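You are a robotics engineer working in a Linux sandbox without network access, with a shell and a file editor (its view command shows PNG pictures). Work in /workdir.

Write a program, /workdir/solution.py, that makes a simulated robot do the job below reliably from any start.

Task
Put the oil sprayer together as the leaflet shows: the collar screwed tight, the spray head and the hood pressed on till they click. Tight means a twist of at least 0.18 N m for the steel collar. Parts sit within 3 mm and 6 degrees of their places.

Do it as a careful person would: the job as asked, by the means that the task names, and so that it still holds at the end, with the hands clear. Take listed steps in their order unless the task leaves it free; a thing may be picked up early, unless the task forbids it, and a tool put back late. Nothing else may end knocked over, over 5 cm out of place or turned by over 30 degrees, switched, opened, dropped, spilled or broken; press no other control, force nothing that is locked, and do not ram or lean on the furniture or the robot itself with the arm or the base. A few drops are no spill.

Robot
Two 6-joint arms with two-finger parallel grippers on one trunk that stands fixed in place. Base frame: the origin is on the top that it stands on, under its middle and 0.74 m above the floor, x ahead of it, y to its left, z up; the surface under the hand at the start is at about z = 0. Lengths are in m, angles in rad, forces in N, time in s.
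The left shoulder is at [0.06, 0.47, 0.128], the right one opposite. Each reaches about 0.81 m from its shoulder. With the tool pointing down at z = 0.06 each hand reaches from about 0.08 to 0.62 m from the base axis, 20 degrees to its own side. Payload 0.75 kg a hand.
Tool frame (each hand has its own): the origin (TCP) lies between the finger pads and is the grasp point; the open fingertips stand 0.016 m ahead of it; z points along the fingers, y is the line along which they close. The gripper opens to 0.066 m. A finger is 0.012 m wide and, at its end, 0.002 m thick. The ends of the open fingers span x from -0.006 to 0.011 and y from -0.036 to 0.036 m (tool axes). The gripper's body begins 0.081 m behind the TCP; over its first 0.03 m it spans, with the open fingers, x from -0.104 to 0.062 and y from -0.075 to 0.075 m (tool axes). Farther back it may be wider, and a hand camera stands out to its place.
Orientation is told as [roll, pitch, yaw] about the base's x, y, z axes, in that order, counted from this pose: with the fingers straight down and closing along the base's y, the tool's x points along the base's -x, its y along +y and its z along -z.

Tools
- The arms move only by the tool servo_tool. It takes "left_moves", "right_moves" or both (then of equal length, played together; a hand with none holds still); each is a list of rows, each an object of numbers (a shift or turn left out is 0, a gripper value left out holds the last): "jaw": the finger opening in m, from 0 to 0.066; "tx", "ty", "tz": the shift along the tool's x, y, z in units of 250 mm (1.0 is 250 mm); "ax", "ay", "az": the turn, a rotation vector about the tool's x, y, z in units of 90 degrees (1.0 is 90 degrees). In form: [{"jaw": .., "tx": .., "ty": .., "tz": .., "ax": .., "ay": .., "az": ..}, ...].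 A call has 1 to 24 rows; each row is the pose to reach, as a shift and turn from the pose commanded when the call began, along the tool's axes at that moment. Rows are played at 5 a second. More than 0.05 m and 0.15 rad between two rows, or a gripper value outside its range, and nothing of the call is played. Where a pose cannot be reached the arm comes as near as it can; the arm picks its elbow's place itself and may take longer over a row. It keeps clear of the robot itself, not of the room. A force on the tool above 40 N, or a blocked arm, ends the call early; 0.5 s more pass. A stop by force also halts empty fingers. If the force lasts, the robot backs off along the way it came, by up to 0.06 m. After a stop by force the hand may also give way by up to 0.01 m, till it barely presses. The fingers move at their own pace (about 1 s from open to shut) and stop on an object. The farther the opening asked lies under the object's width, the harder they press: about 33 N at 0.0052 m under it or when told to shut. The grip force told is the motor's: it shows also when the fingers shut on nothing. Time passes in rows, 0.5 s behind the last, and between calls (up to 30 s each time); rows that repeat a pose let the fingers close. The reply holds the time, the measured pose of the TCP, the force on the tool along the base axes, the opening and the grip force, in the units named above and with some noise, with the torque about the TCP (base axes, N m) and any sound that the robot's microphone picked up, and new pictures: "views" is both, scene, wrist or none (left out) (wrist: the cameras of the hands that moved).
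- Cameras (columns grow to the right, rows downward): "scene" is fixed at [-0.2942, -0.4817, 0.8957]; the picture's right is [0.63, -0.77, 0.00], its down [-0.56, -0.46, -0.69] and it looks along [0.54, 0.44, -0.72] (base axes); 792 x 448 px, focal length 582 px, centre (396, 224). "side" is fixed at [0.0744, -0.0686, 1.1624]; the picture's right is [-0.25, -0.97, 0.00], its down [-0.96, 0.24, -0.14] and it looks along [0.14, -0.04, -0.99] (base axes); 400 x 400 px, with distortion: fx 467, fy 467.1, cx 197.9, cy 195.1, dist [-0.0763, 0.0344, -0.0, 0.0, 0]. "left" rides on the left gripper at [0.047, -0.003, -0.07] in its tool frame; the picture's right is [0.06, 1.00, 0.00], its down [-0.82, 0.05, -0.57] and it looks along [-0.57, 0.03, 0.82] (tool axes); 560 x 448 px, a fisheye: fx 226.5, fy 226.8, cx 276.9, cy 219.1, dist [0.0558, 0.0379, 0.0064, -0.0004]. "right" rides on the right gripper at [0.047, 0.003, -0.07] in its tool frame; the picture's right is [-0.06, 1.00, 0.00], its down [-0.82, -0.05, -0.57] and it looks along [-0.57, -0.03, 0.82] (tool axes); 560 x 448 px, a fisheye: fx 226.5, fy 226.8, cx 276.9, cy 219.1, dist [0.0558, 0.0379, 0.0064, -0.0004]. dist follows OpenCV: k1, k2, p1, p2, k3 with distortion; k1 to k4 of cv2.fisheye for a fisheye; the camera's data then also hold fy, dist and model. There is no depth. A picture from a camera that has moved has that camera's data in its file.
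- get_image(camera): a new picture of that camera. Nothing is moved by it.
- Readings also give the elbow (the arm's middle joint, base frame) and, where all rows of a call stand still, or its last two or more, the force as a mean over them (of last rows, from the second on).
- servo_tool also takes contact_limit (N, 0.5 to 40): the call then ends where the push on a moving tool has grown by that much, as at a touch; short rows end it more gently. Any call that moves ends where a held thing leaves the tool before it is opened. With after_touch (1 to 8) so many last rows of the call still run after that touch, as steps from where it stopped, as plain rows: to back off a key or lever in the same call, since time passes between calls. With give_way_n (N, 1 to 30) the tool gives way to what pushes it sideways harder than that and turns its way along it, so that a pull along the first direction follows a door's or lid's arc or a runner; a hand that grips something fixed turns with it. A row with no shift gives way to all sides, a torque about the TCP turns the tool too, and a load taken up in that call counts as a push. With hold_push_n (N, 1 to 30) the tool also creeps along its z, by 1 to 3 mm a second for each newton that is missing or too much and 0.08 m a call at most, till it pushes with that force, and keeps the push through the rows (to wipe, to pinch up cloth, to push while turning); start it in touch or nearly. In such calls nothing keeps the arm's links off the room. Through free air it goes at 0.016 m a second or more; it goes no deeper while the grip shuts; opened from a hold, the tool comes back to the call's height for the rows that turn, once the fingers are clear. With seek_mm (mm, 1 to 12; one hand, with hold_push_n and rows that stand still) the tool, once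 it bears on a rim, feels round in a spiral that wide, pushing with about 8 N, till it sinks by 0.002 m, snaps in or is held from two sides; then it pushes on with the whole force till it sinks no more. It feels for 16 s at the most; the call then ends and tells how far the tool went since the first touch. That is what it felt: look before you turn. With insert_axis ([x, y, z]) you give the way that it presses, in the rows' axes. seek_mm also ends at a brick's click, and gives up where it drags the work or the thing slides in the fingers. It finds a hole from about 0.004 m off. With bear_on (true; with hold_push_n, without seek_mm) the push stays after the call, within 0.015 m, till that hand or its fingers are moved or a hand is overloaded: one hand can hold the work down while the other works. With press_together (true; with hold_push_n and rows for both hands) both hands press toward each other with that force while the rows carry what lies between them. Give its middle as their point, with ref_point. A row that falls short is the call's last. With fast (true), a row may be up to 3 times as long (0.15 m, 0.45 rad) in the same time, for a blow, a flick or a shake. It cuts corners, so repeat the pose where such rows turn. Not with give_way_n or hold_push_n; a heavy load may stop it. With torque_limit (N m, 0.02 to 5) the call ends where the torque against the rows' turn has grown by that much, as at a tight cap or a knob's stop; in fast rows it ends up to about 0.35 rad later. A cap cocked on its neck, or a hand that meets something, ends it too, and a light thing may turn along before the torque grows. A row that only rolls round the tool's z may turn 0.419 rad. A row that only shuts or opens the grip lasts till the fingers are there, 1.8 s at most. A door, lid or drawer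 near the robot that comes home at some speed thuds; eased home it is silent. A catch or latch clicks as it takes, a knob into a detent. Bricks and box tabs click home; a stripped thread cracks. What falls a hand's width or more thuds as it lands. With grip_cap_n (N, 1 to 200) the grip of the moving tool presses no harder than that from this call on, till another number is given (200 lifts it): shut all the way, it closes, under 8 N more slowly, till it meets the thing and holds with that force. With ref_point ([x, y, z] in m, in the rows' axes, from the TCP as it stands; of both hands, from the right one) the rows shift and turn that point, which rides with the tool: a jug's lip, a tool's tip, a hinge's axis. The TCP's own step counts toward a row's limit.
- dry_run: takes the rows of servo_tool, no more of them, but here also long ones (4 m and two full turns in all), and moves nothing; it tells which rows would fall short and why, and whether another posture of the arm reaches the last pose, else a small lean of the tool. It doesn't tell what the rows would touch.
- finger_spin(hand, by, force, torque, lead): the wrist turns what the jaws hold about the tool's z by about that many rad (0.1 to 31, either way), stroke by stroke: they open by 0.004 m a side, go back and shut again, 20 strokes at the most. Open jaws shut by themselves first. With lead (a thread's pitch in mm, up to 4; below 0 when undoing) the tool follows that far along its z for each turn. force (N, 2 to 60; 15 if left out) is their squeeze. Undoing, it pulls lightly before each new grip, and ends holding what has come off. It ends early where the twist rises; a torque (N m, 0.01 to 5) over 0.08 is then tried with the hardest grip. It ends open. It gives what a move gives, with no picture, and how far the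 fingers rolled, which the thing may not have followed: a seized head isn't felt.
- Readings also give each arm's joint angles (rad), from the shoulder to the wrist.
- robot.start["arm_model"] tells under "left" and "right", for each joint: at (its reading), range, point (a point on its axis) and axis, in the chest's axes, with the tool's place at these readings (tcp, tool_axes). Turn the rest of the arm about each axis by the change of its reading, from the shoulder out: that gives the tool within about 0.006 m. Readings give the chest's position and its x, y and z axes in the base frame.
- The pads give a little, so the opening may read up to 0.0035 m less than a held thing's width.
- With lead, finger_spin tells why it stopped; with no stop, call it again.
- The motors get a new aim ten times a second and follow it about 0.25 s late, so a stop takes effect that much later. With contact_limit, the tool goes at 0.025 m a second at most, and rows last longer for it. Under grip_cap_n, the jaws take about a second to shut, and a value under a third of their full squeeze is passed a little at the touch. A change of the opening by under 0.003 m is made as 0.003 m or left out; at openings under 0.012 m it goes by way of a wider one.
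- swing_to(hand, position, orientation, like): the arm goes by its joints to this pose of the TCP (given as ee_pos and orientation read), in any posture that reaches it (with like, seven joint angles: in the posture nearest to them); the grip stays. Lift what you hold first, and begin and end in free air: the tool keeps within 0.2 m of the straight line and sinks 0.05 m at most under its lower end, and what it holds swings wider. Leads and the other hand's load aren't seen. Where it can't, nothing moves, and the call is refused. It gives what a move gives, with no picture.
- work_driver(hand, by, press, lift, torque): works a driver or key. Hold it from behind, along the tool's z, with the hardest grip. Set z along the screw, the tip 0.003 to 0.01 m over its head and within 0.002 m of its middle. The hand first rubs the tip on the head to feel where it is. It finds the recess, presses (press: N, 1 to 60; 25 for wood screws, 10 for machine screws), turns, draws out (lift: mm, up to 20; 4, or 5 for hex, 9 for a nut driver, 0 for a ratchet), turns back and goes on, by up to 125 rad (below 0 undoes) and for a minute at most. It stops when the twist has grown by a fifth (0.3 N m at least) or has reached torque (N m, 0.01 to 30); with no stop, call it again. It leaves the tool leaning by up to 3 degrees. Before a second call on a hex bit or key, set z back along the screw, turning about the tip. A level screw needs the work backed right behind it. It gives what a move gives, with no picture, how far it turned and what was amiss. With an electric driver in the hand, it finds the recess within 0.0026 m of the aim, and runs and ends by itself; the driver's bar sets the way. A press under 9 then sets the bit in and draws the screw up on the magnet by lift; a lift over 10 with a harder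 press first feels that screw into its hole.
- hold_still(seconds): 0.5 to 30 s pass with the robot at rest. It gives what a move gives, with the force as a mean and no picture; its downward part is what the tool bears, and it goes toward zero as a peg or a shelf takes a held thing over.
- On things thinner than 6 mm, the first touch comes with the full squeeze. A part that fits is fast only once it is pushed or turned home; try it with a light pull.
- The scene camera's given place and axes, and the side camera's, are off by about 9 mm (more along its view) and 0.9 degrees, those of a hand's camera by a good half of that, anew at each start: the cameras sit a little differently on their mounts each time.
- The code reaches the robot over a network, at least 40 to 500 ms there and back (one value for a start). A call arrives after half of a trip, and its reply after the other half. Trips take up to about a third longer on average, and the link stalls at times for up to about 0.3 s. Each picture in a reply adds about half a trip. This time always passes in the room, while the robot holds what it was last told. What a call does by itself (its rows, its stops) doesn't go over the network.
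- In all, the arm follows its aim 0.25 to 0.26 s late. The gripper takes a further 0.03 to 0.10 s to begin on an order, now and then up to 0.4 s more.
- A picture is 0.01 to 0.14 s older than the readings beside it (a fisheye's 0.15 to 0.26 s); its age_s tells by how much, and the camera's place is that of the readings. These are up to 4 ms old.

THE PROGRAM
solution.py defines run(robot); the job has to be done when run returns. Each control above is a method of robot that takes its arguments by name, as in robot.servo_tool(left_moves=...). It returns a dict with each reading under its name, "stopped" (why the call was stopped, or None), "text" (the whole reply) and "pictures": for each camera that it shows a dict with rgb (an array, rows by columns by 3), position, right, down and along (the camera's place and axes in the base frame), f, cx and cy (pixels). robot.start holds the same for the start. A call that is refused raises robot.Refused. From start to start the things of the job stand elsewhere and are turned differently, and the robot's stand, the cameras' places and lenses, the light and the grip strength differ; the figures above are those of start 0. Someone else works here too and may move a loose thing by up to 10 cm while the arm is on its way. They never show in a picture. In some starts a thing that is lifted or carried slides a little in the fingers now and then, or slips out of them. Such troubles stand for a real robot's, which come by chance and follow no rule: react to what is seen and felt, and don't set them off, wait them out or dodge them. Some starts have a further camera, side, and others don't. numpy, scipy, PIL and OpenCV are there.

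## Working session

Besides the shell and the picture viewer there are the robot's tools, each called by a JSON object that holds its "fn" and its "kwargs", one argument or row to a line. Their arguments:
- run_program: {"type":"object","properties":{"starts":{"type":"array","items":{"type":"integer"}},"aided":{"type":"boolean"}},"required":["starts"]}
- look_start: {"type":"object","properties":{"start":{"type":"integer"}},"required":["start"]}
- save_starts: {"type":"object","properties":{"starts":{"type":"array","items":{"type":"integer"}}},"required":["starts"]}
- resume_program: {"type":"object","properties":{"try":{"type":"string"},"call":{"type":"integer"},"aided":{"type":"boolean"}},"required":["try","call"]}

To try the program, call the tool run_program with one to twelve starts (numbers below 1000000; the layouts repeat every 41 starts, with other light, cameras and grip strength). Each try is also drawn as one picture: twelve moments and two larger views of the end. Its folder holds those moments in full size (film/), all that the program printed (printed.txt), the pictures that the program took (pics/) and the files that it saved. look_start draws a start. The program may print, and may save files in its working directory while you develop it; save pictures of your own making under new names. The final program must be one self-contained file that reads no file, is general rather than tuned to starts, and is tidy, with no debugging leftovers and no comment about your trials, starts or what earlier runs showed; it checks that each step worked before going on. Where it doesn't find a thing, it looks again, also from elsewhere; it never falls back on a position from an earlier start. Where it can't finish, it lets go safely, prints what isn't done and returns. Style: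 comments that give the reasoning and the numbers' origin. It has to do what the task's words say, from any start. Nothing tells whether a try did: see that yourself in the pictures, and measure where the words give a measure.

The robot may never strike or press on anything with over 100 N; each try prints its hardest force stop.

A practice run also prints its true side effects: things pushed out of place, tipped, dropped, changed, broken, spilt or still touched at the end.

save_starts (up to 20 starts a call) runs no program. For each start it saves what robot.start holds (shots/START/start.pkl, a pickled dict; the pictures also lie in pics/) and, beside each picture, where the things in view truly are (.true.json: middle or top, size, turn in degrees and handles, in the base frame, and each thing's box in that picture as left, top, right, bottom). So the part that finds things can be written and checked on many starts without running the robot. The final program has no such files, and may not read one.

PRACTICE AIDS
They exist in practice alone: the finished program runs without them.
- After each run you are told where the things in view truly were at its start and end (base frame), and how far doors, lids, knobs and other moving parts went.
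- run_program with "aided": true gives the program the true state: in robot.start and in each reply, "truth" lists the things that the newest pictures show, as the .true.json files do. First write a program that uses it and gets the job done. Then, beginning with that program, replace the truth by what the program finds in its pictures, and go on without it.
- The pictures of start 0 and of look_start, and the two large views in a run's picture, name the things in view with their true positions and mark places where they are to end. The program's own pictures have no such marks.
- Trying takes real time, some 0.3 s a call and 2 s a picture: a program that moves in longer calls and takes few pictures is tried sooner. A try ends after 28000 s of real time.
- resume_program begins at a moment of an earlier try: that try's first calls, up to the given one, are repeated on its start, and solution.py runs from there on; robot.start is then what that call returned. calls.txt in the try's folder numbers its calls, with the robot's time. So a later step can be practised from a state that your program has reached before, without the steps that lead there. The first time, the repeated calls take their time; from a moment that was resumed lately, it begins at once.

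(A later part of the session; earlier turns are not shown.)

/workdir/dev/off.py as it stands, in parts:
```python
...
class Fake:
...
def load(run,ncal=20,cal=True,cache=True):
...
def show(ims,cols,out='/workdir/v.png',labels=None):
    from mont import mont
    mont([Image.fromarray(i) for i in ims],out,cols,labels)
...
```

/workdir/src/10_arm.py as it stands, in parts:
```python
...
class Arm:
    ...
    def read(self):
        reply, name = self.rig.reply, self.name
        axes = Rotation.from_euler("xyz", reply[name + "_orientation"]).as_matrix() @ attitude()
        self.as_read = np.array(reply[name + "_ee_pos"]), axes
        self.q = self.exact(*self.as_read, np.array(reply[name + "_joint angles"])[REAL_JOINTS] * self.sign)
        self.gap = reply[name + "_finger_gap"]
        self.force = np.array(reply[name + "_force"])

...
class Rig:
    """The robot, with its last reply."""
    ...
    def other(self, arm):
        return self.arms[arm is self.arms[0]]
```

```bash
cd /workdir && cat > /tmp/x.py <<'E'
import sys; sys.path.insert(0,'/workdir/dev')
from off import *
ims=[]
for s,ks,h in((26,(158,159,160,161),'left'),(22,(111,112,113,114,115,116),'right')):
    log=pickle.load(open(f'/workdir/runs/013_start{s}/log.pkl','rb')); rig=Rig(Fake(log[0][2])); arm=rig.arms[h=='right']
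    for k in ks:
        if k>=len(log): break
        n,kw,r=log[k]; rig.reply=r; [a.read() for a in rig.arms]; print(s,k,len(kw.get(h+'_moves',[])),np.round(arm.q,2),arm.as_read[0],arm.force,r['time_s'])
    print(rig.other(arm).q, rig.other(arm).force,[l for l in r['text'].split('\n') if not l.startswith(('left_','right_','chest'))])
    f=sorted(glob.glob(f'/workdir/runs/013_start{s}/film/*'))[-1]; ims.append(np.array(Image.open(f).convert('RGB'))[:448,:792])
show(ims,2)
E
python3 /tmp/x.py
```

```text
26 158 24 [-0.63  0.22  1.76 -1.19  1.46  1.6 ] [0.265 0.09  0.216] [-5.2  4.6 -3.1] 350.6
26 159 9 [-0.71  0.41  1.7  -1.54  1.38  2.04] [0.28   0.0209 0.1975] [-2.4  2.8 -0.1] 353.0
26 160 1 [-0.71  0.41  1.7  -1.54  1.38  2.04] [0.28   0.0208 0.1976] [-2.3  1.7 -0.6] 353.9
26 161 24 [-0.77  0.33  1.75 -1.11  1.3   1.52] [0.241  0.054  0.1447] [-7.9  6.  -1. ] 356.2
[ 1.1589  0.4339  1.066  -0.0157  1.6277  0.1069] [-0.5 -3.2 -1.2] ['time_s: 356.2', "left joints allow a turn about the tool's z of: [1.396, -4.538]", 'stops so far: 1, the hardest at 40 N', 'stopped in row 8 (right hand): the force on the tool passed its limit at 40 N (the readings are from after the stop) (hand on the other arm); the commanded pose is now the measured one']
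22 111 4 [ 0.35 -0.56  1.95  0.    1.74  0.  ] [ 0.2371 -0.4051  0.2667] [-0.5  1.  -1.4] 256.3
22 112 24 [ 1.1   0.36  1.62  0.06  0.87 -0.18] [ 0.2774 -0.0245  0.0791] [-3.7 -5.7 -3.6] 262.0
22 113 1 [ 1.1   0.36  1.62  0.06  0.87 -0.18] [ 0.2775 -0.0244  0.0793] [-4.  -5.7 -3.3] 262.9
22 114 5 [ 1.1   0.39  1.64  0.07  0.78 -0.17] [ 0.2789 -0.0175  0.0626] [-2.  -2.9  5.8] 264.8
22 115 1 [ 1.1   0.39  1.64  0.07  0.78 -0.17] [ 0.2789 -0.0176  0.0625] [-1.4 -4.9  4.1] 265.8
22 116 5 [ 1.1   0.38  1.66  0.08  0.73 -0.17] [ 0.2801 -0.0142  0.0642] [3.7 3.8 3.8] 267.6
[-0.3449 -0.5517  1.9501 -0.0071  1.7393  0.001 ] [ 2.9 -0.8  5.2] ['time_s: 267.6', "right joints allow a turn about the tool's z of: [3.142, -2.793]", 'stops so far: 1, the hardest at 42 N', 'stopped in row 5 (right hand): the force on the tool passed its limit at 42 N (the readings are from after the stop); the commanded pose is now the measured one']
```

View /workdir/v.png

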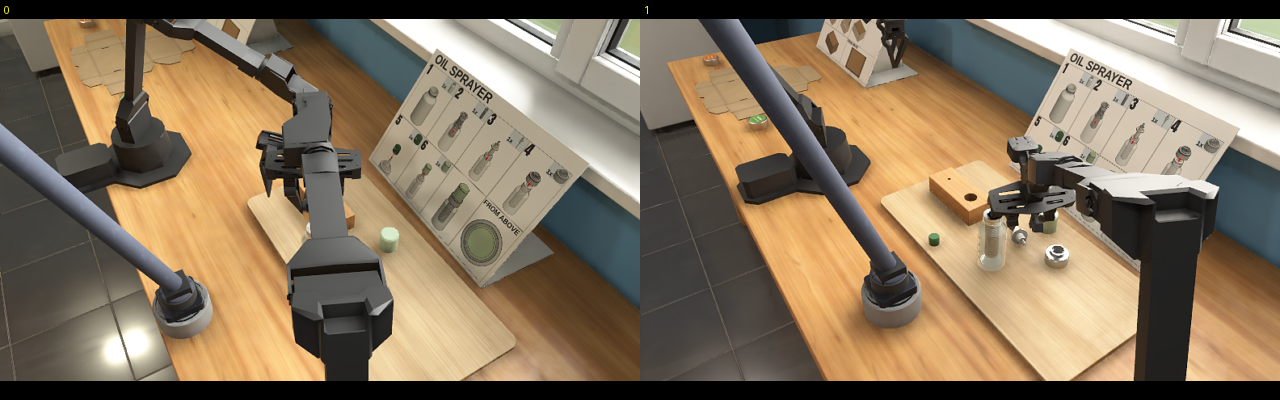

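```bash
cd /workdir && wc -l src/* dev/*.py && cat src/00_head.py src/10_arm.py
```

```text
    64 src/00_head.py
   229 src/10_arm.py
   141 src/20_view.py
   185 src/30_shapes.py
    94 src/35_fit.py
    75 src/40_search.py
   122 src/50_bench.py
   170 src/60_plan.py
    76 src/70_job.py
    12 dev/a1.py
    10 dev/a10.py
    18 dev/a2.py
    17 dev/a3.py
    38 dev/a4.py
    17 dev/a5.py
    38 dev/a6.py
    18 dev/a7.py
    12 dev/a8.py
    10 dev/a9.py
    38 dev/base.py
    81 dev/cal.py
    32 dev/cam.py
    35 dev/kin.py
    23 dev/lay41.py
    87 dev/off.py
    32 dev/play.py
    19 dev/plot.py
  1156 dev/prog.py
    34 dev/rec.py
    35 dev/sfm0.py
    69 dev/sfm1.py
    40 dev/sfm2.py
     3 dev/t1.py
    38 dev/t2.py
    29 dev/t3.py
    66 dev/t4.py
    18 dev/t_survey.py
     4 dev/t_util.py
  3185 total
"""Puts the oil sprayer together: filter tube, pump, collar, spray head, hood."""
from functools import cache, cached_property
from itertools import product

import cv2
import numpy as np
from scipy.spatial.transform import Rotation

UP = np.array([0.0, 0.0, 1.0])


class Trouble(Exception):
    """A step did not work out."""


# ---------------------------------------------------------------- small maths

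def unit(v):
    return v / (np.linalg.norm(v, axis=-1, keepdims=True) + 1e-12)


def norm(v):
    return np.linalg.norm(v, axis=-1)


def turn(vector):
    """Rotation matrix of a rotation vector."""
    return cv2.Rodrigues(np.asarray(vector, float))[0]


def turn_of(matrix):
    return Rotation.from_matrix(matrix).as_rotvec()


def rx(a):
    c, s = np.cos(a), np.sin(a)
    return np.array([[1, 0, 0], [0, c, -s], [0, s, c]])


def ry(a):
    c, s = np.cos(a), np.sin(a)
    return np.array([[c, 0, s], [0, 1, 0], [-s, 0, c]])


def rz(a):
    c, s = np.cos(a), np.sin(a)
    return np.array([[c, -s, 0], [s, c, 0], [0, 0, 1]])


def cross(a, b):
    return np.stack([a[..., 1] * b[..., 2] - a[..., 2] * b[..., 1],
                     a[..., 2] * b[..., 0] - a[..., 0] * b[..., 2],
                     a[..., 0] * b[..., 1] - a[..., 1] * b[..., 0]], -1)


def dot(a, b):
    return (a * b).sum(-1)


def attitude(yaw=0.0, lean=0.0):
    """Tool axes. Without lean the fingers point down, and at yaw 0 the camera looks ahead.
    The lean is about the jaws' line; above 0 it raises the camera's side."""
    return rz(yaw) @ np.diag([-1.0, 1.0, -1.0]) @ ry(lean)


# ---------------------------------------------------------------- the arms

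# Link lengths as robot.start["arm_model"] gives them: the elbow's set-off, upper arm,
# forearm, wrist to TCP. The three wrist axes meet in a point.
SET_OFF, UPPER_ARM, FOREARM, HAND = 0.0596, 0.3, 0.3, 0.1995
REAL_JOINTS = [0, 1, 3, 4, 5, 6]      # the readings' third joint is a dummy
OPEN = 0.066


def row(shift=(0, 0, 0), swing=(0, 0, 0), jaw=None):
    """A servo_tool row from a shift (m) and a turn (rad) in the tool's axes."""
    numbers = dict(zip(("tx", "ty", "tz", "ax", "ay", "az"), np.r_[np.divide(shift, 0.25), np.divide(swing, np.pi / 2)].tolist()))
    return numbers if jaw is None else dict(numbers, jaw=float(jaw))


class Arm:
    """One arm: what its motors read, where it truly is, and how to get it somewhere."""

    def __init__(self, rig, name):
        self.rig, self.name = rig, name
        self.side = 1 if name == "left" else -1
        model = rig.reply["arm_model"][name]
        self.shoulder = np.add(model["point"][1], rig.reply["chest position"]).round(3)
        # The left arm's roll joints count the other way round.
        self.sign = np.array([-1, 1, 1, -1, 1, -1]) if name == "left" else np.ones(6)
        self.limit = np.abs(np.array(model["range"])[REAL_JOINTS]) * [-1, 1]
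        self.limit[2, 0] *= -1
        # Found by calibrate(): six joint offsets, the camera's shift and turn on its
        # mount, and the give of shoulder, elbow and wrist per N m.
        self.errors = np.zeros(15)
        self.mount = None
        self.q = np.array(rig.reply[name + "_joint angles"])[REAL_JOINTS] * self.sign
        self.read()
        self.way = np.zeros(6)        # which way each joint last turned
        self.load = None              # the part in the fingers, in the tool's frame

    # -- kinematics

    def chain(self, q):
        """Shoulder, elbow and wrist, the joint axes, and the TCP's place and axes."""
        r0 = rz(q[0])
        r1 = r0 @ ry(q[1])
        r2 = r1 @ ry(q[2] - np.pi / 2)
        r3 = r2 @ rx(q[3])
        r4 = r3 @ ry(q[4])
        elbow = self.shoulder + r1 @ [SET_OFF, 0, UPPER_ARM]
        wrist = elbow + FOREARM * r2[:, 0]
        axes = np.array([UP, r0[:, 1], r0[:, 1], r2[:, 0], r3[:, 1], r4[:, 0]])
        return elbow, wrist, axes, wrist + HAND * r4[:, 0], r4 @ rx(q[5]) @ ry(np.pi / 2)

    def inverse(self, place, axes):
        """Joint angles of a pose, with the wrist bent either way; none beyond reach."""
        w = place - HAND * axes[:, 2] - self.shoulder
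        out, far, bone = np.hypot(w[0], w[1]), norm(w), np.hypot(SET_OFF, UPPER_ARM)
        cosine = (far ** 2 + bone ** 2 - FOREARM ** 2) / (2 * far * bone)
        if cosine > 1:
            return []
        rise = np.arctan2(w[2], out) + np.arccos(cosine)
        q0, q1 = np.arctan2(w[1], w[0]), np.arctan2(UPPER_ARM, SET_OFF) - rise
        dip = -np.arctan2(w[2] - bone * np.sin(rise), out - bone * np.cos(rise))
        m = (rz(q0) @ ry(dip)).T @ axes @ ry(-np.pi / 2)
        return [np.array([q0, q1, dip - q1 + np.pi / 2, np.arctan2(s * m[1, 0], -s * m[2, 0]),
                          s * np.arccos(np.clip(m[0, 0], -1, 1)), np.arctan2(s * m[0, 1], s * m[0, 2])])
                for s in (1, -1)]

    def weight_torque(self, q):
        """The arm's weight on its joints (N m), from rough link masses."""
        elbow, wrist, axes, place, _ = self.chain(q)
        origins = np.array([self.shoulder, self.shoulder, elbow, wrist, wrist, wrist])
        torque = np.zeros(6)
        for n, mass, centre in ((2, 0.8, (self.shoulder + elbow) / 2), (3, 0.75, (elbow + wrist) / 2),
                                (6, 0.9, 0.58 * wrist + 0.42 * place)):
            torque[:n] += dot(cross(centre - origins[:n], -9.81 * mass * UP), axes[:n])
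        return torque

    def slip(self, torque, errors=None):
        """True joint angles less the read ones."""
        e = self.errors if errors is None else errors
        return e[:6] + np.array([0, e[12], e[13], 0, e[14], 0]) * torque

    def pose(self, q=None, slip=None):
        """The TCP's true place and axes at these readings."""
        q = self.q if q is None else q
        place, axes = self.chain(q + (self.slip(self.weight_torque(q)) if slip is None else slip))[3:]
        return self.rig.level @ place + self.rig.lift, self.rig.level @ axes

    def solve(self, place, axes, like, margin=0.04):
        """The readings at which the TCP truly has this pose, with the wrist nearest to
        `like`; None if there are none."""
        back = self.rig.level.T
        both = self.inverse(back @ (place - self.rig.lift), back @ axes)
        if not both:
            return None
        q = min(both, key=lambda q: np.abs(q - like)[3:5].sum())
        q = q - self.slip(self.weight_torque(q))
        inside = (q > self.limit[:, 0] + margin) & (q < self.limit[:, 1] - margin)
        return q if inside.all() else None

    # -- readings

    def read(self):
        reply, name = self.rig.reply, self.name
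        axes = Rotation.from_euler("xyz", reply[name + "_orientation"]).as_matrix() @ attitude()
        self.as_read = np.array(reply[name + "_ee_pos"]), axes
        self.q = self.exact(*self.as_read, np.array(reply[name + "_joint angles"])[REAL_JOINTS] * self.sign)
        self.gap = reply[name + "_finger_gap"]
        self.force = np.array(reply[name + "_force"])

    def jacobian(self, q, point=np.zeros(3)):
        """How each joint shifts a point that rides with the tool, and turns the tool."""
        elbow, wrist, joint_axes, place, axes = self.chain(q)
        origins = np.array([self.shoulder, self.shoulder, elbow, wrist, wrist, wrist])
        return np.vstack([cross(joint_axes, place + axes @ point - origins).T, joint_axes.T])

    def exact(self, place, axes, q):
        """Sharpens joint readings (1 mrad steps) by the TCP's pose (0.1 mm steps)."""
        now, now_axes = self.chain(q)[3:]
        rows = np.vstack([self.jacobian(q) * np.repeat([1, 0.2], 3)[:, None], 0.05 * np.eye(6)])
        miss = np.r_[place - now, 0.2 * turn_of(axes @ now_axes.T), np.zeros(6)]
        return q + np.linalg.lstsq(rows, miss, rcond=None)[0]

    # -- moving

    def play(self, q):
        """How far each joint rests behind its command, from friction (rad). Measured by
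        turning the joints to and fro; the shoulder's grows with its load."""
        return np.array([0.0015, 0.007 + 0.0017 * self.weight_torque(q)[1], 0.0065, 0.0012, 0.0028, 0.001])

    def follow(self, path, jaw=None, **options):
        """Takes the joints through the readings in `path`. Each command leads its joint by
        the joint's play, so that a joint that turns round does not stand idle. At the end
        the lead is taken back, or the arm would creep on by 0.3 mm a second."""
        for first in range(0, len(path), 22):
            at, way, aims = self.q, np.zeros(6), []
            for q in path[first:first + 22]:
                moves = np.abs(q - at) > 0.0008
                way, at = np.where(moves, np.sign(q - at), way), np.where(moves, q, at)
                aims.append(at + way * self.play(at))
            self.way = np.where(way != 0, way, self.way)
            start, start_axes = self.chain(self.q)[3:]
            poses = [self.chain(aim)[3:] for aim in aims + [aims[-1], at]]
            self.servo([row(start_axes.T @ (place - start), turn_of(start_axes.T @ axes), jaw) for place, axes in poses],
                       **options)

    def servo(self, rows, **options):
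        reply = self.rig.call("servo_tool", **{self.name + "_moves": rows}, **options)
        stop = reply["stopped"] or ("out of reach" if "out of reach" in reply["text"] else None)
        if stop:
            raise Trouble(f"the {self.name} arm was stopped: {stop}")
        return reply

    def line_path(self, place, axes, step=0.025, start=None):
        """Readings along a straight line to a true pose; None where the arm cannot follow."""
        q = self.q if start is None else start
        here, here_axes = self.pose(q)
        swing = turn_of(axes @ here_axes.T)
        count = int(max(norm(place - here) / step, norm(swing) / 0.1)) + 1
        path = []
        for share in np.arange(1, count + 1) / count:
            last, q = q, self.solve(here + share * (place - here), turn(share * swing) @ here_axes, q)
            if q is None or np.abs(q - last).max() > 0.35:
                return None
            path.append(q)
        return path

    def joint_path(self, goal, start=None):
        """Readings along a straight line in joint angles, within a row's limits."""
        start = self.q if start is None else start
        poses = [self.chain(start + share * (goal - start))[3:] for share in np.linspace(0, 1, 9)]
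        pace = max(max(norm(b[0] - a[0]) / 0.025, norm(turn_of(a[1].T @ b[1])) / 0.11)
                   for a, b in zip(poses, poses[1:]))
        count = int(8 * pace) + 1
        return [start + (goal - start) * k / count for k in range(1, count + 1)]

    def line(self, place, axes, step=0.025, **options):
        path = self.line_path(place, axes, step)
        if path is None:
            raise Trouble(f"the {self.name} arm cannot follow the line")
        self.follow(path, **options)

    def settle(self, place, axes, point=np.zeros(3), across=0.0007, height=0.001):
        """Corrects until a point that rides with the tool is where this pose puts it, to
        within `across` and `height`, and the tool's axes are right to a degree. A joint that
        turns round lands off by up to a third of its play, so each correction uses the set
        of joints that promises the least error."""
        weights = 1 / np.array([across, across, height, 0.02, 0.02, 0.02])
        for _ in range(7):
            now, now_axes = self.pose()
            miss = weights * np.r_[place + axes @ point - now - now_axes @ point, turn_of(axes @ now_axes.T)]
            if norm(miss) < 1:
                return
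            rows, options = weights[:, None] * self.jacobian(self.q, point), []
            for used in product((0, 1), repeat=6):
                step = np.linalg.lstsq(np.vstack([rows * used, 10 * np.eye(6)]), np.r_[miss, np.zeros(6)], rcond=None)[0]
                scatter = norm(rows.T) * used * (0.0005 + 0.2 * self.play(self.q) * (step * self.way < 0))
                options.append((np.hypot(norm(rows @ step - miss), norm(scatter)), step))
            self.follow(self.joint_path(self.q + min(options[1:], key=lambda option: option[0])[1]))
        say('settle failed',miss)

    def jaws(self, gap, **options):
        self.servo([row(jaw=gap)] * 4, **options)

    def look(self):
        """A picture from this hand, with the readings of that moment."""
        return View(self, self.servo([row()], views="wrist")["pictures"][self.name])


class Rig:
    """The robot, with its last reply."""

    def __init__(self, robot):
        self.robot, self.reply = robot, robot.start
        # The calibrated arms agree with each other, but the table may lie a few mm and
        # mrad off in their frame. This turn and shift put it at z = 0.
        self.level, self.lift = np.eye(3), np.zeros(3)
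        self.arms = [Arm(self, "left"), Arm(self, "right")]

    def call(self, tool, **arguments):
        reply = getattr(self.robot, tool)(**arguments)
        if "left_ee_pos" in reply:
            self.reply = reply
            for arm in self.arms:
                arm.read()
        return reply

    def other(self, arm):
        return self.arms[arm is self.arms[0]]
```

```bash
cd /workdir && cat src/20_view.py src/30_shapes.py src/35_fit.py
```

```text
# ---------------------------------------------------------------- the hand cameras

# A finger's cross sections, measured with the other hand's camera: z, from x, to x, and
# from and to y outward of the pad (tool axes, m).
FINGER = [(0.016, -0.001, 0.008, (0.0, 0.002)), (0.0, -0.007, 0.0115, (0.001, 0.009)),
          (-0.028, -0.018, 0.018, (0.003, 0.022)), (-0.042, -0.023, 0.028, (0.004, 0.026)),
          (-0.056, -0.022, 0.025, (0.005, 0.027)), (-0.075, -0.02, 0.02, (0.004, 0.027))]
LENS_CIRCLE = 265      # pixels; the picture is black from 282 on


class View:
    """A hand camera's picture, with the arm's readings at that moment."""

    def __init__(self, arm, picture):
        self.arm, self.rgb, self.gap, self.q = arm, picture["rgb"], arm.gap, arm.q
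        self.focal = np.array([picture["f"], picture.get("fy", picture["f"])])
        self.middle = np.array([picture["cx"], picture["cy"]])
        self.dist = picture["dist"]
        self.torque = arm.weight_torque(self.q)
        place, axes = arm.as_read
        given = np.array([picture["right"], picture["down"], picture["along"]]).T
        self.given_mount = axes.T @ (picture["position"] - place), axes.T @ given
        if arm.mount is not None:
            self.locate()

    def locate(self, errors=None):
        """Sets the true pose of tool and camera from the arm's calibration."""
        arm = self.arm
        e = arm.errors if errors is None else errors
        self.tcp, self.tool = arm.pose(self.q, arm.slip(self.torque, e))
        self.centre = self.tcp + self.tool @ (arm.mount[0] + e[6:9])
        self.axes = self.tool @ turn(e[9:12]) @ arm.mount[1]

    def bend(self, angle):
        """The fisheye's radius in focal lengths for a ray this far off its axis."""
        k, a2 = self.dist, angle * angle
        return angle * (1 + a2 * (k[0] + a2 * (k[1] + a2 * (k[2] + a2 * k[3]))))

    def project(self, points):
        local = (points - self.centre) @ self.axes
        out = np.hypot(local[..., 0], local[..., 1]) + 1e-12
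        scale = self.bend(np.minimum(np.arctan2(out, local[..., 2]), 1.6)) / out
        return self.middle + self.focal * local[..., :2] * scale[..., None]

    @cached_property
    def slopes(self):
        """The slopes of the colours' logarithms, per pixel along rows and columns."""
        image = np.log(cv2.GaussianBlur(self.rgb.astype(np.float32), (0, 0), 0.6) + 30)
        return cv2.Scharr(image, -1, 1, 0) / 32, cv2.Scharr(image, -1, 0, 1) / 32

    @cached_property
    def free(self):
        """Mask of the pixels that are inside the lens's circle and not hidden by a finger."""
        rows, columns = np.indices(self.rgb.shape[:2])
        mask = (np.hypot(columns - self.middle[0], rows - self.middle[1]) < LENS_CIRCLE).astype(np.uint8)
        for side in (1, -1):
            corners = np.array([[[x, side * (y + self.gap / 2), z] for x in xs for y in ys] for z, *xs, ys in FINGER])
            for near, far in zip(corners, corners[1:]):
                pixels = self.project(self.tcp + np.linspace(near, far, 4).reshape(-1, 3) @ self.tool.T)
                cv2.fillConvexPoly(mask, cv2.convexHull(np.int32(pixels)), 0)
        return cv2.erode(mask, np.ones((7, 7), np.uint8), borderValue=0).astype(np.float32)

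    def rays(self, pixels):
        """Unit rays in the camera's own axes."""
        flat = (pixels - self.middle) / self.focal
        angles = np.linspace(0, 1.6, 400)
        angle = np.interp(norm(flat), self.bend(angles), angles)[..., None]
        return np.concatenate([unit(flat) * np.sin(angle), np.cos(angle)], -1)


# The spread to expect of Arm.errors: joints 2 to 3 degrees, the camera's mount 4 mm and
# half a degree (the maker's figures), and a give of a few mrad per N m.
ERROR_SPREAD = np.array([0.04] * 6 + [0.004] * 3 + [0.007] * 3 + [0.001, 0.002, 0.004])


def matches(views):
    """SIFT matches between all pairs of views: view numbers, rays and a weight."""
    sift = cv2.SIFT_create(1500, contrastThreshold=0.01, enable_precise_upscale=True)
    found = []
    for view in views:
        grey = cv2.cvtColor(view.rgb, cv2.COLOR_RGB2GRAY)
        points, codes = sift.detectAndCompute(grey, (cv2.blur(grey, (9, 9)) > 60).astype(np.uint8))
        pixels = np.array([p.pt for p in points])
        found.append((pixels, view.rays(pixels), np.sqrt(codes / codes.sum(1, keepdims=True)),
                      np.array([p.size for p in points])))
    pairs = []
    for i, (pixels, rays, codes, sizes) in enumerate(found):
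        for j, (pixels_j, rays_j, codes_j, sizes_j) in enumerate(found[:i]):
            if norm(views[i].tcp - views[j].tcp) + norm(views[i].centre - views[j].centre) < 0.04:
                continue
            alike = codes @ codes_j.T
            each, best = np.arange(len(codes)), alike.argmax(1)
            top, mutual = alike[each, best], alike.argmax(0)[best] == each
            alike[each, best] = 0
            # Lowe's ratio test; what stays put in the picture is a finger.
            good = mutual & (1 - top < 0.5 * (1 - alike.max(1))) & (norm(pixels - pixels_j[best]) > 12)
            weight = 1 / np.sqrt(1 + (sizes ** 2 + sizes_j[best] ** 2) / 64)
            pairs.append((np.full(good.sum(), i), np.full(good.sum(), j), rays[good], rays_j[best[good]], weight[good]))
    return [np.concatenate(column) for column in zip(*pairs)]


def calibrate(arms, views):
    """Finds both arms' errors: those with which matched rays meet. Returns the matched points."""
    for arm in arms:
        shifts, turns = zip(*[view.given_mount for view in views if view.arm is arm])
        arm.mount = np.mean(shifts, 0), Rotation.from_matrix(turns).mean().as_matrix()
    for view in views:
        view.locate()
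    first, second, rays_1, rays_2, weight = matches(views)

    def lines(x):
        for view in views:
            view.locate(x.reshape(2, -1)[arms.index(view.arm)] * ERROR_SPREAD)
        centres, axes = np.array([v.centre for v in views]), np.array([v.axes for v in views])
        return (centres[first], np.einsum("nij,nj->ni", axes[first], rays_1),
                centres[second], np.einsum("nij,nj->ni", axes[second], rays_2))

    def misses(x):
        """By how many pixels each pair of rays fails to meet."""
        c1, r1, c2, r2 = lines(x)
        n1, n2 = cross(c1 - c2, r1), cross(c1 - c2, r2)
        return views[0].focal[0] * weight * dot(n1, r2) / np.sqrt(dot(n1, n1) + dot(n2, n2) + 1e-6)

    x = np.zeros(2 * len(ERROR_SPREAD))
    for scale in (24, 16, 8, 4, 2, 1, 1):      # pixels: 6 degrees are 24
        miss = misses(x)
        slope = np.array([(misses(x + 1e-3 * e) - miss) / 1e-3 for e in np.eye(len(x))])
        step = np.zeros(len(x))
        for _ in range(8):
            trust = 1 / (1 + ((miss + step @ slope) / scale) ** 2) ** 2 / scale ** 2
            step = -np.linalg.solve((slope * trust) @ slope.T + np.eye(len(x)), (slope * trust) @ miss + x)
        x = x + step
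    for arm, errors in zip(arms, x.reshape(2, -1)):
        arm.errors = errors * ERROR_SPREAD
    good = np.abs(misses(x)) < 1.5
    c1, r1, c2, r2 = (part[good] for part in lines(x))
    across = cross(r1, r2)
    depth = dot(cross(c2 - c1, r2), across) / dot(across, across)
    return (c1 + depth[:, None] * r1)[(depth > 0.05) & (norm(across) > 0.15)], good.mean()


# ---------------------------------------------------------------- the things' shapes

BOARD_TOP = 0.012


class Lathe:
    """A turned part. Its own z runs up its axis from the middle of its foot."""

    def __init__(self, name, profile, rings=(), slope=0.0, glass=False):
        """profile: its outside as (height, radius) in mm, from the foot up; rings: further
        circles that show, such as a bore's rim; slope: of its axis when it lies (rad)."""
        self.name, self.slope, self.glass = name, slope, glass
        self.profile = np.array(profile) / 1000
        self.rings = np.array(list(rings) if glass else list(profile) + list(rings)) / 1000
        self.walls = np.array([np.r_[a, b] for a, b in zip(self.profile, self.profile[1:]) if b[0] > a[0]])
        self.length, self.radius = self.profile.max(0)

    def distance(self, points):
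        """From points to the part's outside; below 0 within it."""
        low, r_low, high, r_high = self.walls.T[:, :, None]
        height = np.clip(points[:, 2], low, high)
        out = norm(points[:, :2]) - r_low - (r_high - r_low) * (height - low) / (high - low)
        return np.where(height == points[:, 2], out, np.hypot(np.maximum(out, 0), points[:, 2] - height)).min(0)

    def meets(self, eye, points, reach=1.0):
        """Which rays from the eye through the points enter the part, within `reach` of their length."""
        low, r_low, high, r_high = self.walls.T[:, :, None]
        way = points - eye
        ends = (np.array([low + 0.0002, high - 0.0002]) - eye[2]) / (way[:, 2] + 1e-9)
        first, last = np.maximum(ends.min(0), 0), np.minimum(ends.max(0), reach)
        nearest = np.clip(-(way[:, :2] @ eye[:2]) / (dot(way[:, :2], way[:, :2]) + 1e-12), first, last)
        at = eye + nearest[..., None] * way
        radius = r_low + (r_high - r_low) * (at[..., 2] - low) / (high - low)
        return ((first < last) & (norm(at[..., :2]) < radius - 0.0003)).any(0)

    def outline(self, eye, step):
        """The edges seen from the eye: points, the edges' directions, and on which side of
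        each the part lies (1 or -1; 0 for an edge within the silhouette)."""
        points, along = [], []
        bearing = np.arctan2(eye[1], eye[0])
        for height, radius in self.rings:
            angle = bearing + np.linspace(0, 2 * np.pi, 2 * int(np.pi * radius / step) + 4, endpoint=False)
            points.append(np.c_[radius * np.cos(angle), radius * np.sin(angle), np.full(len(angle), height)])
            along.append(np.c_[-np.sin(angle), np.cos(angle), 0 * angle])
        for low, r_low, high, r_high in self.walls:
            cosine = (r_low + (eye[2] - low) * (r_high - r_low) / (high - low)) / (norm(eye[:2]) + 1e-9)
            for angle in bearing + np.arccos(cosine) * np.array([1, -1]) if abs(cosine) < 1 else ():
                a, b = (np.array([r * np.cos(angle), r * np.sin(angle), h]) for h, r in ((low, r_low), (high, r_high)))
                count = int(norm(cross(b - a, unit(a - eye))) / step)
                points.append(a + (np.arange(count)[:, None] + 0.5) / max(count, 1) * (b - a))
                along.append(np.tile(unit(b - a), (count, 1)))
        points, along = np.concatenate(points), np.concatenate(along)
        if not self.glass:
            seen = ~self.meets(eye, points)
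            points, along = points[seen], along[seen]
        aside = 0.001 * unit(cross(along, points - eye))
        return points, along, 1.0 * self.meets(eye, points + aside, 9) - self.meets(eye, points - aside, 9)


class Stack:
    """The bottle with the parts that are on it, each with the height of its foot."""

    def __init__(self, seats):
        self.name, self.seats = "bottle", seats
        self.length = max(seat + part.length for part, seat in seats.items())

    def distance(self, points):
        return np.min([part.distance(points - seat * UP) for part, seat in self.seats.items()], 0)

    def meets(self, eye, points, reach=1.0, but=None):
        return np.any([part.meets(eye - seat * UP, points - seat * UP, reach) & (part is not but) & (not part.glass)
                       for part, seat in self.seats.items()], 0)

    def outline(self, eye, step):
        edges = []
        for part, seat in self.seats.items():
            points, along, inside = part.outline(eye - seat * UP, step)
            seen = ~self.meets(eye, points + seat * UP, but=part)
            edges.append((points[seen] + seat * UP, along[seen], inside[seen]))
        return [np.concatenate(column) for column in zip(*edges)]


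class Fingers:
    """A hand's two fingers, as something that hides a part from the other hand's camera."""

    def __init__(self, gap):
        self.gap = gap

    def meets(self, eye, points):
        at = points + np.arange(0, 0.06, 0.001)[:, None, None] * unit(eye - points)
        z, x0, x1, y0, y1 = np.array([(z, x0, x1, *ys) for z, x0, x1, ys in FINGER[::-1]]).T
        x0, x1, y0, y1 = (np.interp(at[..., 2], z, edge) for edge in (x0, x1, y0, y1))
        out = np.abs(at[..., 1]) - self.gap / 2
        return ((at[..., 2] < z[-1] + 0.001) & (at[..., 0] > x0 - 0.001) & (at[..., 0] < x1 + 0.001)
                & (out > y0) & (out < y1 + 0.001)).any(0)


class Slab:
    """The flat top of the board or the block, with its holes. Its own y is its long way."""

    def __init__(self, name, width, depth, height, corner=0.0, holes=(), pale=0):
        """corner: radius of its corners; pale: 1 if it is paler than what lies round it."""
        self.name, self.half, self.length = name, np.array([width, depth]) / 2, height
        self.corner, self.holes, self.pale = corner, holes, pale

    def distance(self, points):
        out = np.c_[np.abs(points[:, :2]) - self.half, points[:, 2] - self.length]
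        return norm(np.maximum(out, 0)) + np.minimum(out.max(1), 0)

    def outline(self, eye, step):
        points, along = [], []
        for k in range(4):
            out, long = self.half[::(-1) ** k]
            run = np.linspace(-1, 1, int(long / step)) * (long - self.corner)
            points.append(np.c_[0 * run + out, run, 0 * run + self.length] @ rz(k * np.pi / 2).T)
            along.append(np.tile(rz(k * np.pi / 2)[:, 1], (len(run), 1)))
        for y, radius in self.holes:
            angle = np.linspace(0, 2 * np.pi, int(6 * radius / step) + 4, endpoint=False)
            points.append(np.c_[radius * np.cos(angle), y + radius * np.sin(angle), 0 * angle + self.length])
            along.append(np.c_[-np.sin(angle), np.cos(angle), 0 * angle])
        points = np.concatenate(points)
        return points, np.concatenate(along), np.full(len(points), self.pale)


# Measured in side views of each part held before a hand camera.
BOTTLE = Lathe("bottle", [(0, 26), (83, 26), (96, 17), (112, 17)],
               [(112, 16.5), (112, 14), (101, 17.5), (3, 23.3)], glass=True)
FILTER = Lathe("filter tube", [(0, 12), (92, 12), (92, 16.5), (94, 16.5)], [(93.5, 9.6)], slope=0.05)
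PUMP = Lathe("pump", [(0, 2.5), (50, 2.5), (50, 3.5), (56, 8.2), (87, 8.2), (87, 16), (89.5, 16), (89.5, 8),
                      (105, 8), (105, 3.7), (117, 3.7)], slope=0.157)
COLLAR = Lathe("collar", [(0, 22), (20.5, 21.5), (20.5, 14.5), (29, 14.2)], [(29, 10.2), (0, 18.5)])
HEAD = Lathe("spray head", [(0, 10), (19, 9.8)], [(0, 4)])
HOOD = Lathe("hood", [(0, 19), (38.5, 19), (40.5, 17.5)], [(0, 15.2)])
PARTS = [BOTTLE, FILTER, PUMP, COLLAR, HEAD, HOOD]
BOARD = Slab("board", 0.28, 0.56, BOARD_TOP, corner=0.02, pale=1)
BLOCK = Slab("drying block", 0.06, 0.15, 0.04, holes=[(-0.04, 0.013), (0.04, 0.0035)])


class Placed:
    """A shape somewhere: its origin and its axes, in the base frame or in a tool's."""

    def __init__(self, shape, origin, axes, quality=0.0):
        self.shape, self.origin, self.axes, self.quality = shape, np.array(origin, float), axes, quality
        self.axis = axes[:, 2]

    def at(self, height):
        return self.origin + height * self.axis

    @property
    def middle(self):
        return self.at(self.shape.length / 2)

    def moved(self, shift):
        return Placed(self.shape, self.origin + shift, self.axes, self.quality)

    def distance(self, points):
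        return self.shape.distance(self.local(points))

    def local(self, points):
        return (points - self.origin) @ self.axes

    def carried(self, place, axes):
        """From a tool's frame to the base frame, the tool being at this pose."""
        return Placed(self.shape, place + axes @ self.origin, axes @ self.axes, self.quality)

    def gripped(self, place, axes):
        """From the base frame to that of a tool at this pose."""
        return self.carried(-axes.T @ place, axes.T)


STANDING, LYING, INVERTED = "standing", "lying", "upside down"


def resting(part, way, spot, yaw=0.0):
    """A part at rest with its middle over a spot (x, y, height of what it rests on)."""
    if way != LYING:
        tilt, lift = (0.0, part.length / 2) if way == STANDING else (np.pi, part.length / 2)
    else:
        tilt = np.pi / 2 - part.slope
        height, radius = part.profile.T
        lift = (radius * np.sin(tilt) + (part.length / 2 - height) * np.cos(tilt)).max()
    axes = rz(yaw) @ ry(tilt)
    return Placed(part, spot + lift * UP - part.length / 2 * axes[:, 2], axes)


# ---------------------------------------------------------------- fitting shapes to pictures

def sample(image, pixels):
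    pixels = pixels.astype(np.float32)
    return cv2.remap(image, pixels[..., 0], pixels[..., 1], cv2.INTER_LINEAR)


def evidence(thing, view, reach, others=()):
    """Looks across each edge of a thing, `reach` pixels to either side, in half pixels.
    Returns the edges' points, how a shift of each moves it across in the picture (pixels
    per m), and the evidence for an edge at each offset: about 1 at a clear one, 0 on average."""
    eye = thing.local(view.centre)
    distance = norm(view.centre - thing.middle)
    points, along, inside = thing.shape.outline(eye, max(3 * distance / view.focal[0], 0.001))
    points, along = thing.origin + points @ thing.axes.T, along @ thing.axes.T
    pixels = view.project(points)
    seen = sample(view.free, pixels[None])[0] > 0.99
    for other in others:
        seen &= ~other.shape.meets(other.local(view.centre), other.local(points))
    if seen.sum() < 4:
        return None
    points, along, inside, pixels = points[seen], along[seen], inside[seen], pixels[seen]
    jacobian = (view.project(points[:, None] + 1e-5 * np.eye(3)) - pixels[:, None]) / 1e-5
    tangent = unit(np.einsum("ni,nij->nj", along, jacobian))
    normal = tangent[:, ::-1] * [1, -1]
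    across = np.einsum("nij,nj->ni", jacobian, normal)
    inside = inside * np.sign(dot(across, cross(along, points - view.centre)))
    line = pixels[:, None] + np.arange(-2 * reach, 2 * reach + 1)[:, None] / 2 * normal[:, None]
    du, dv = sample(view.slopes[0], line), sample(view.slopes[1], line)
    step = du * normal[:, None, :1] + dv * normal[:, None, 1:]
    slant = du * tangent[:, None, :1] + dv * tangent[:, None, 1:]

    def peaks(value, rest):
        """Scaled by the greatest within 2 pixels, so that faint edges count like strong ones."""
        return value / (cv2.dilate(np.abs(value), np.ones((1, 9), np.uint8)) + rest)

    # The floors are the slopes that grain of wood and of the picture reach.
    found = peaks(dot(step, step), 4 * dot(slant, slant) + 0.02 ** 2)
    # All parts are bluer than wood, which tells their silhouettes from their shadows' edges.
    before_wood = unit(points - view.centre)[:, 2] < -0.4
    found += 0.5 * (inside * before_wood)[:, None] * peaks(step[..., 2] - step[..., 0], 0.015)
    free = sample(view.free, line)
    found = free * (found - (found * free).sum(1, keepdims=True) / free.sum(1, keepdims=True))
    return points, across, found


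def fit(thing, views, spread, pivot, others=(), blur=0.5, rounds=2):
    """Moves a thing so that its edges meet those in the views. Each row of `spread` is a
    way in which it may be off, at one standard deviation: a shift, then a turn about the
    pivot. The result's quality is the mean evidence along its edges."""
    random = np.random.default_rng(0)
    start, x, width = thing, np.zeros(len(spread)), 1.5
    for _ in range(rounds):
        slopes, tables = [], []
        scale = max(view.focal[0] / norm(view.centre - pivot) for view in views)
        size = norm(spread[:, :3]) + norm(spread[:, 3:]) * norm(thing.origin - pivot)
        reach = int(np.clip(2 * width * scale * size.max(), 7, 40))
        for view in views:
            seen = evidence(thing, view, reach, others)
            if seen:
                points, across, found = seen
                slopes.append(np.c_[across, cross(points - pivot, across)] @ spread.T)
                tables.append(found)
        if not tables:
            return Placed(thing.shape, thing.origin, thing.axes, 0.0)
        slopes, table = 2 * np.concatenate(slopes), np.concatenate(tables).astype(np.float32)
        rows = np.arange(len(table), dtype=np.float32)[:, None]

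        def gain(tries, table):
            columns = (slopes @ (tries - x).T + 2 * reach).astype(np.float32)
            return cv2.remap(table, columns, rows + 0 * columns, cv2.INTER_LINEAR).mean(0)

        # The cross-entropy method: the best tries of each batch shape the next one, and
        # the evidence is blurred as much as the tries lie apart.
        best, root = x, width * np.eye(len(x))
        for count in (600, 300, 150, 100, 100, 100):
            tries = best + np.r_[np.zeros((1, len(x))), random.normal(size=(count, len(x)))] @ root.T
            apart = np.sqrt(((slopes @ root) ** 2).sum(1).mean()) * count ** (-1 / len(x))
            gains = gain(tries, cv2.GaussianBlur(table, (0, 1), np.hypot(2 * blur, apart)))
            order = np.argsort(0.004 * dot(tries, tries) - gains)
            best, elite = tries[order[:3]].mean(0), tries[order[:12]] - tries[order[0]]
            root = np.linalg.cholesky(0.8 * elite.T @ elite / 12 + 0.05 * root @ root.T)
        quality = gain(best[None], cv2.GaussianBlur(table, (0, 1), 2 * blur))[0] * len(table) / (len(table) + 15)
        x, width = best, 0.3 * width
        shift, swing = x @ spread[:, :3], turn(x @ spread[:, 3:])
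        thing = Placed(start.shape, pivot + shift + swing @ (start.origin - pivot), swing @ start.axes, quality)
    return thing


def freedom(shifts=(), turns=()):
    """A spread for fit() from shifts and turns, each a vector as long as its deviation."""
    return np.array([np.r_[s, 0, 0, 0] for s in shifts] + [np.r_[0, 0, 0, t] for t in turns])
```

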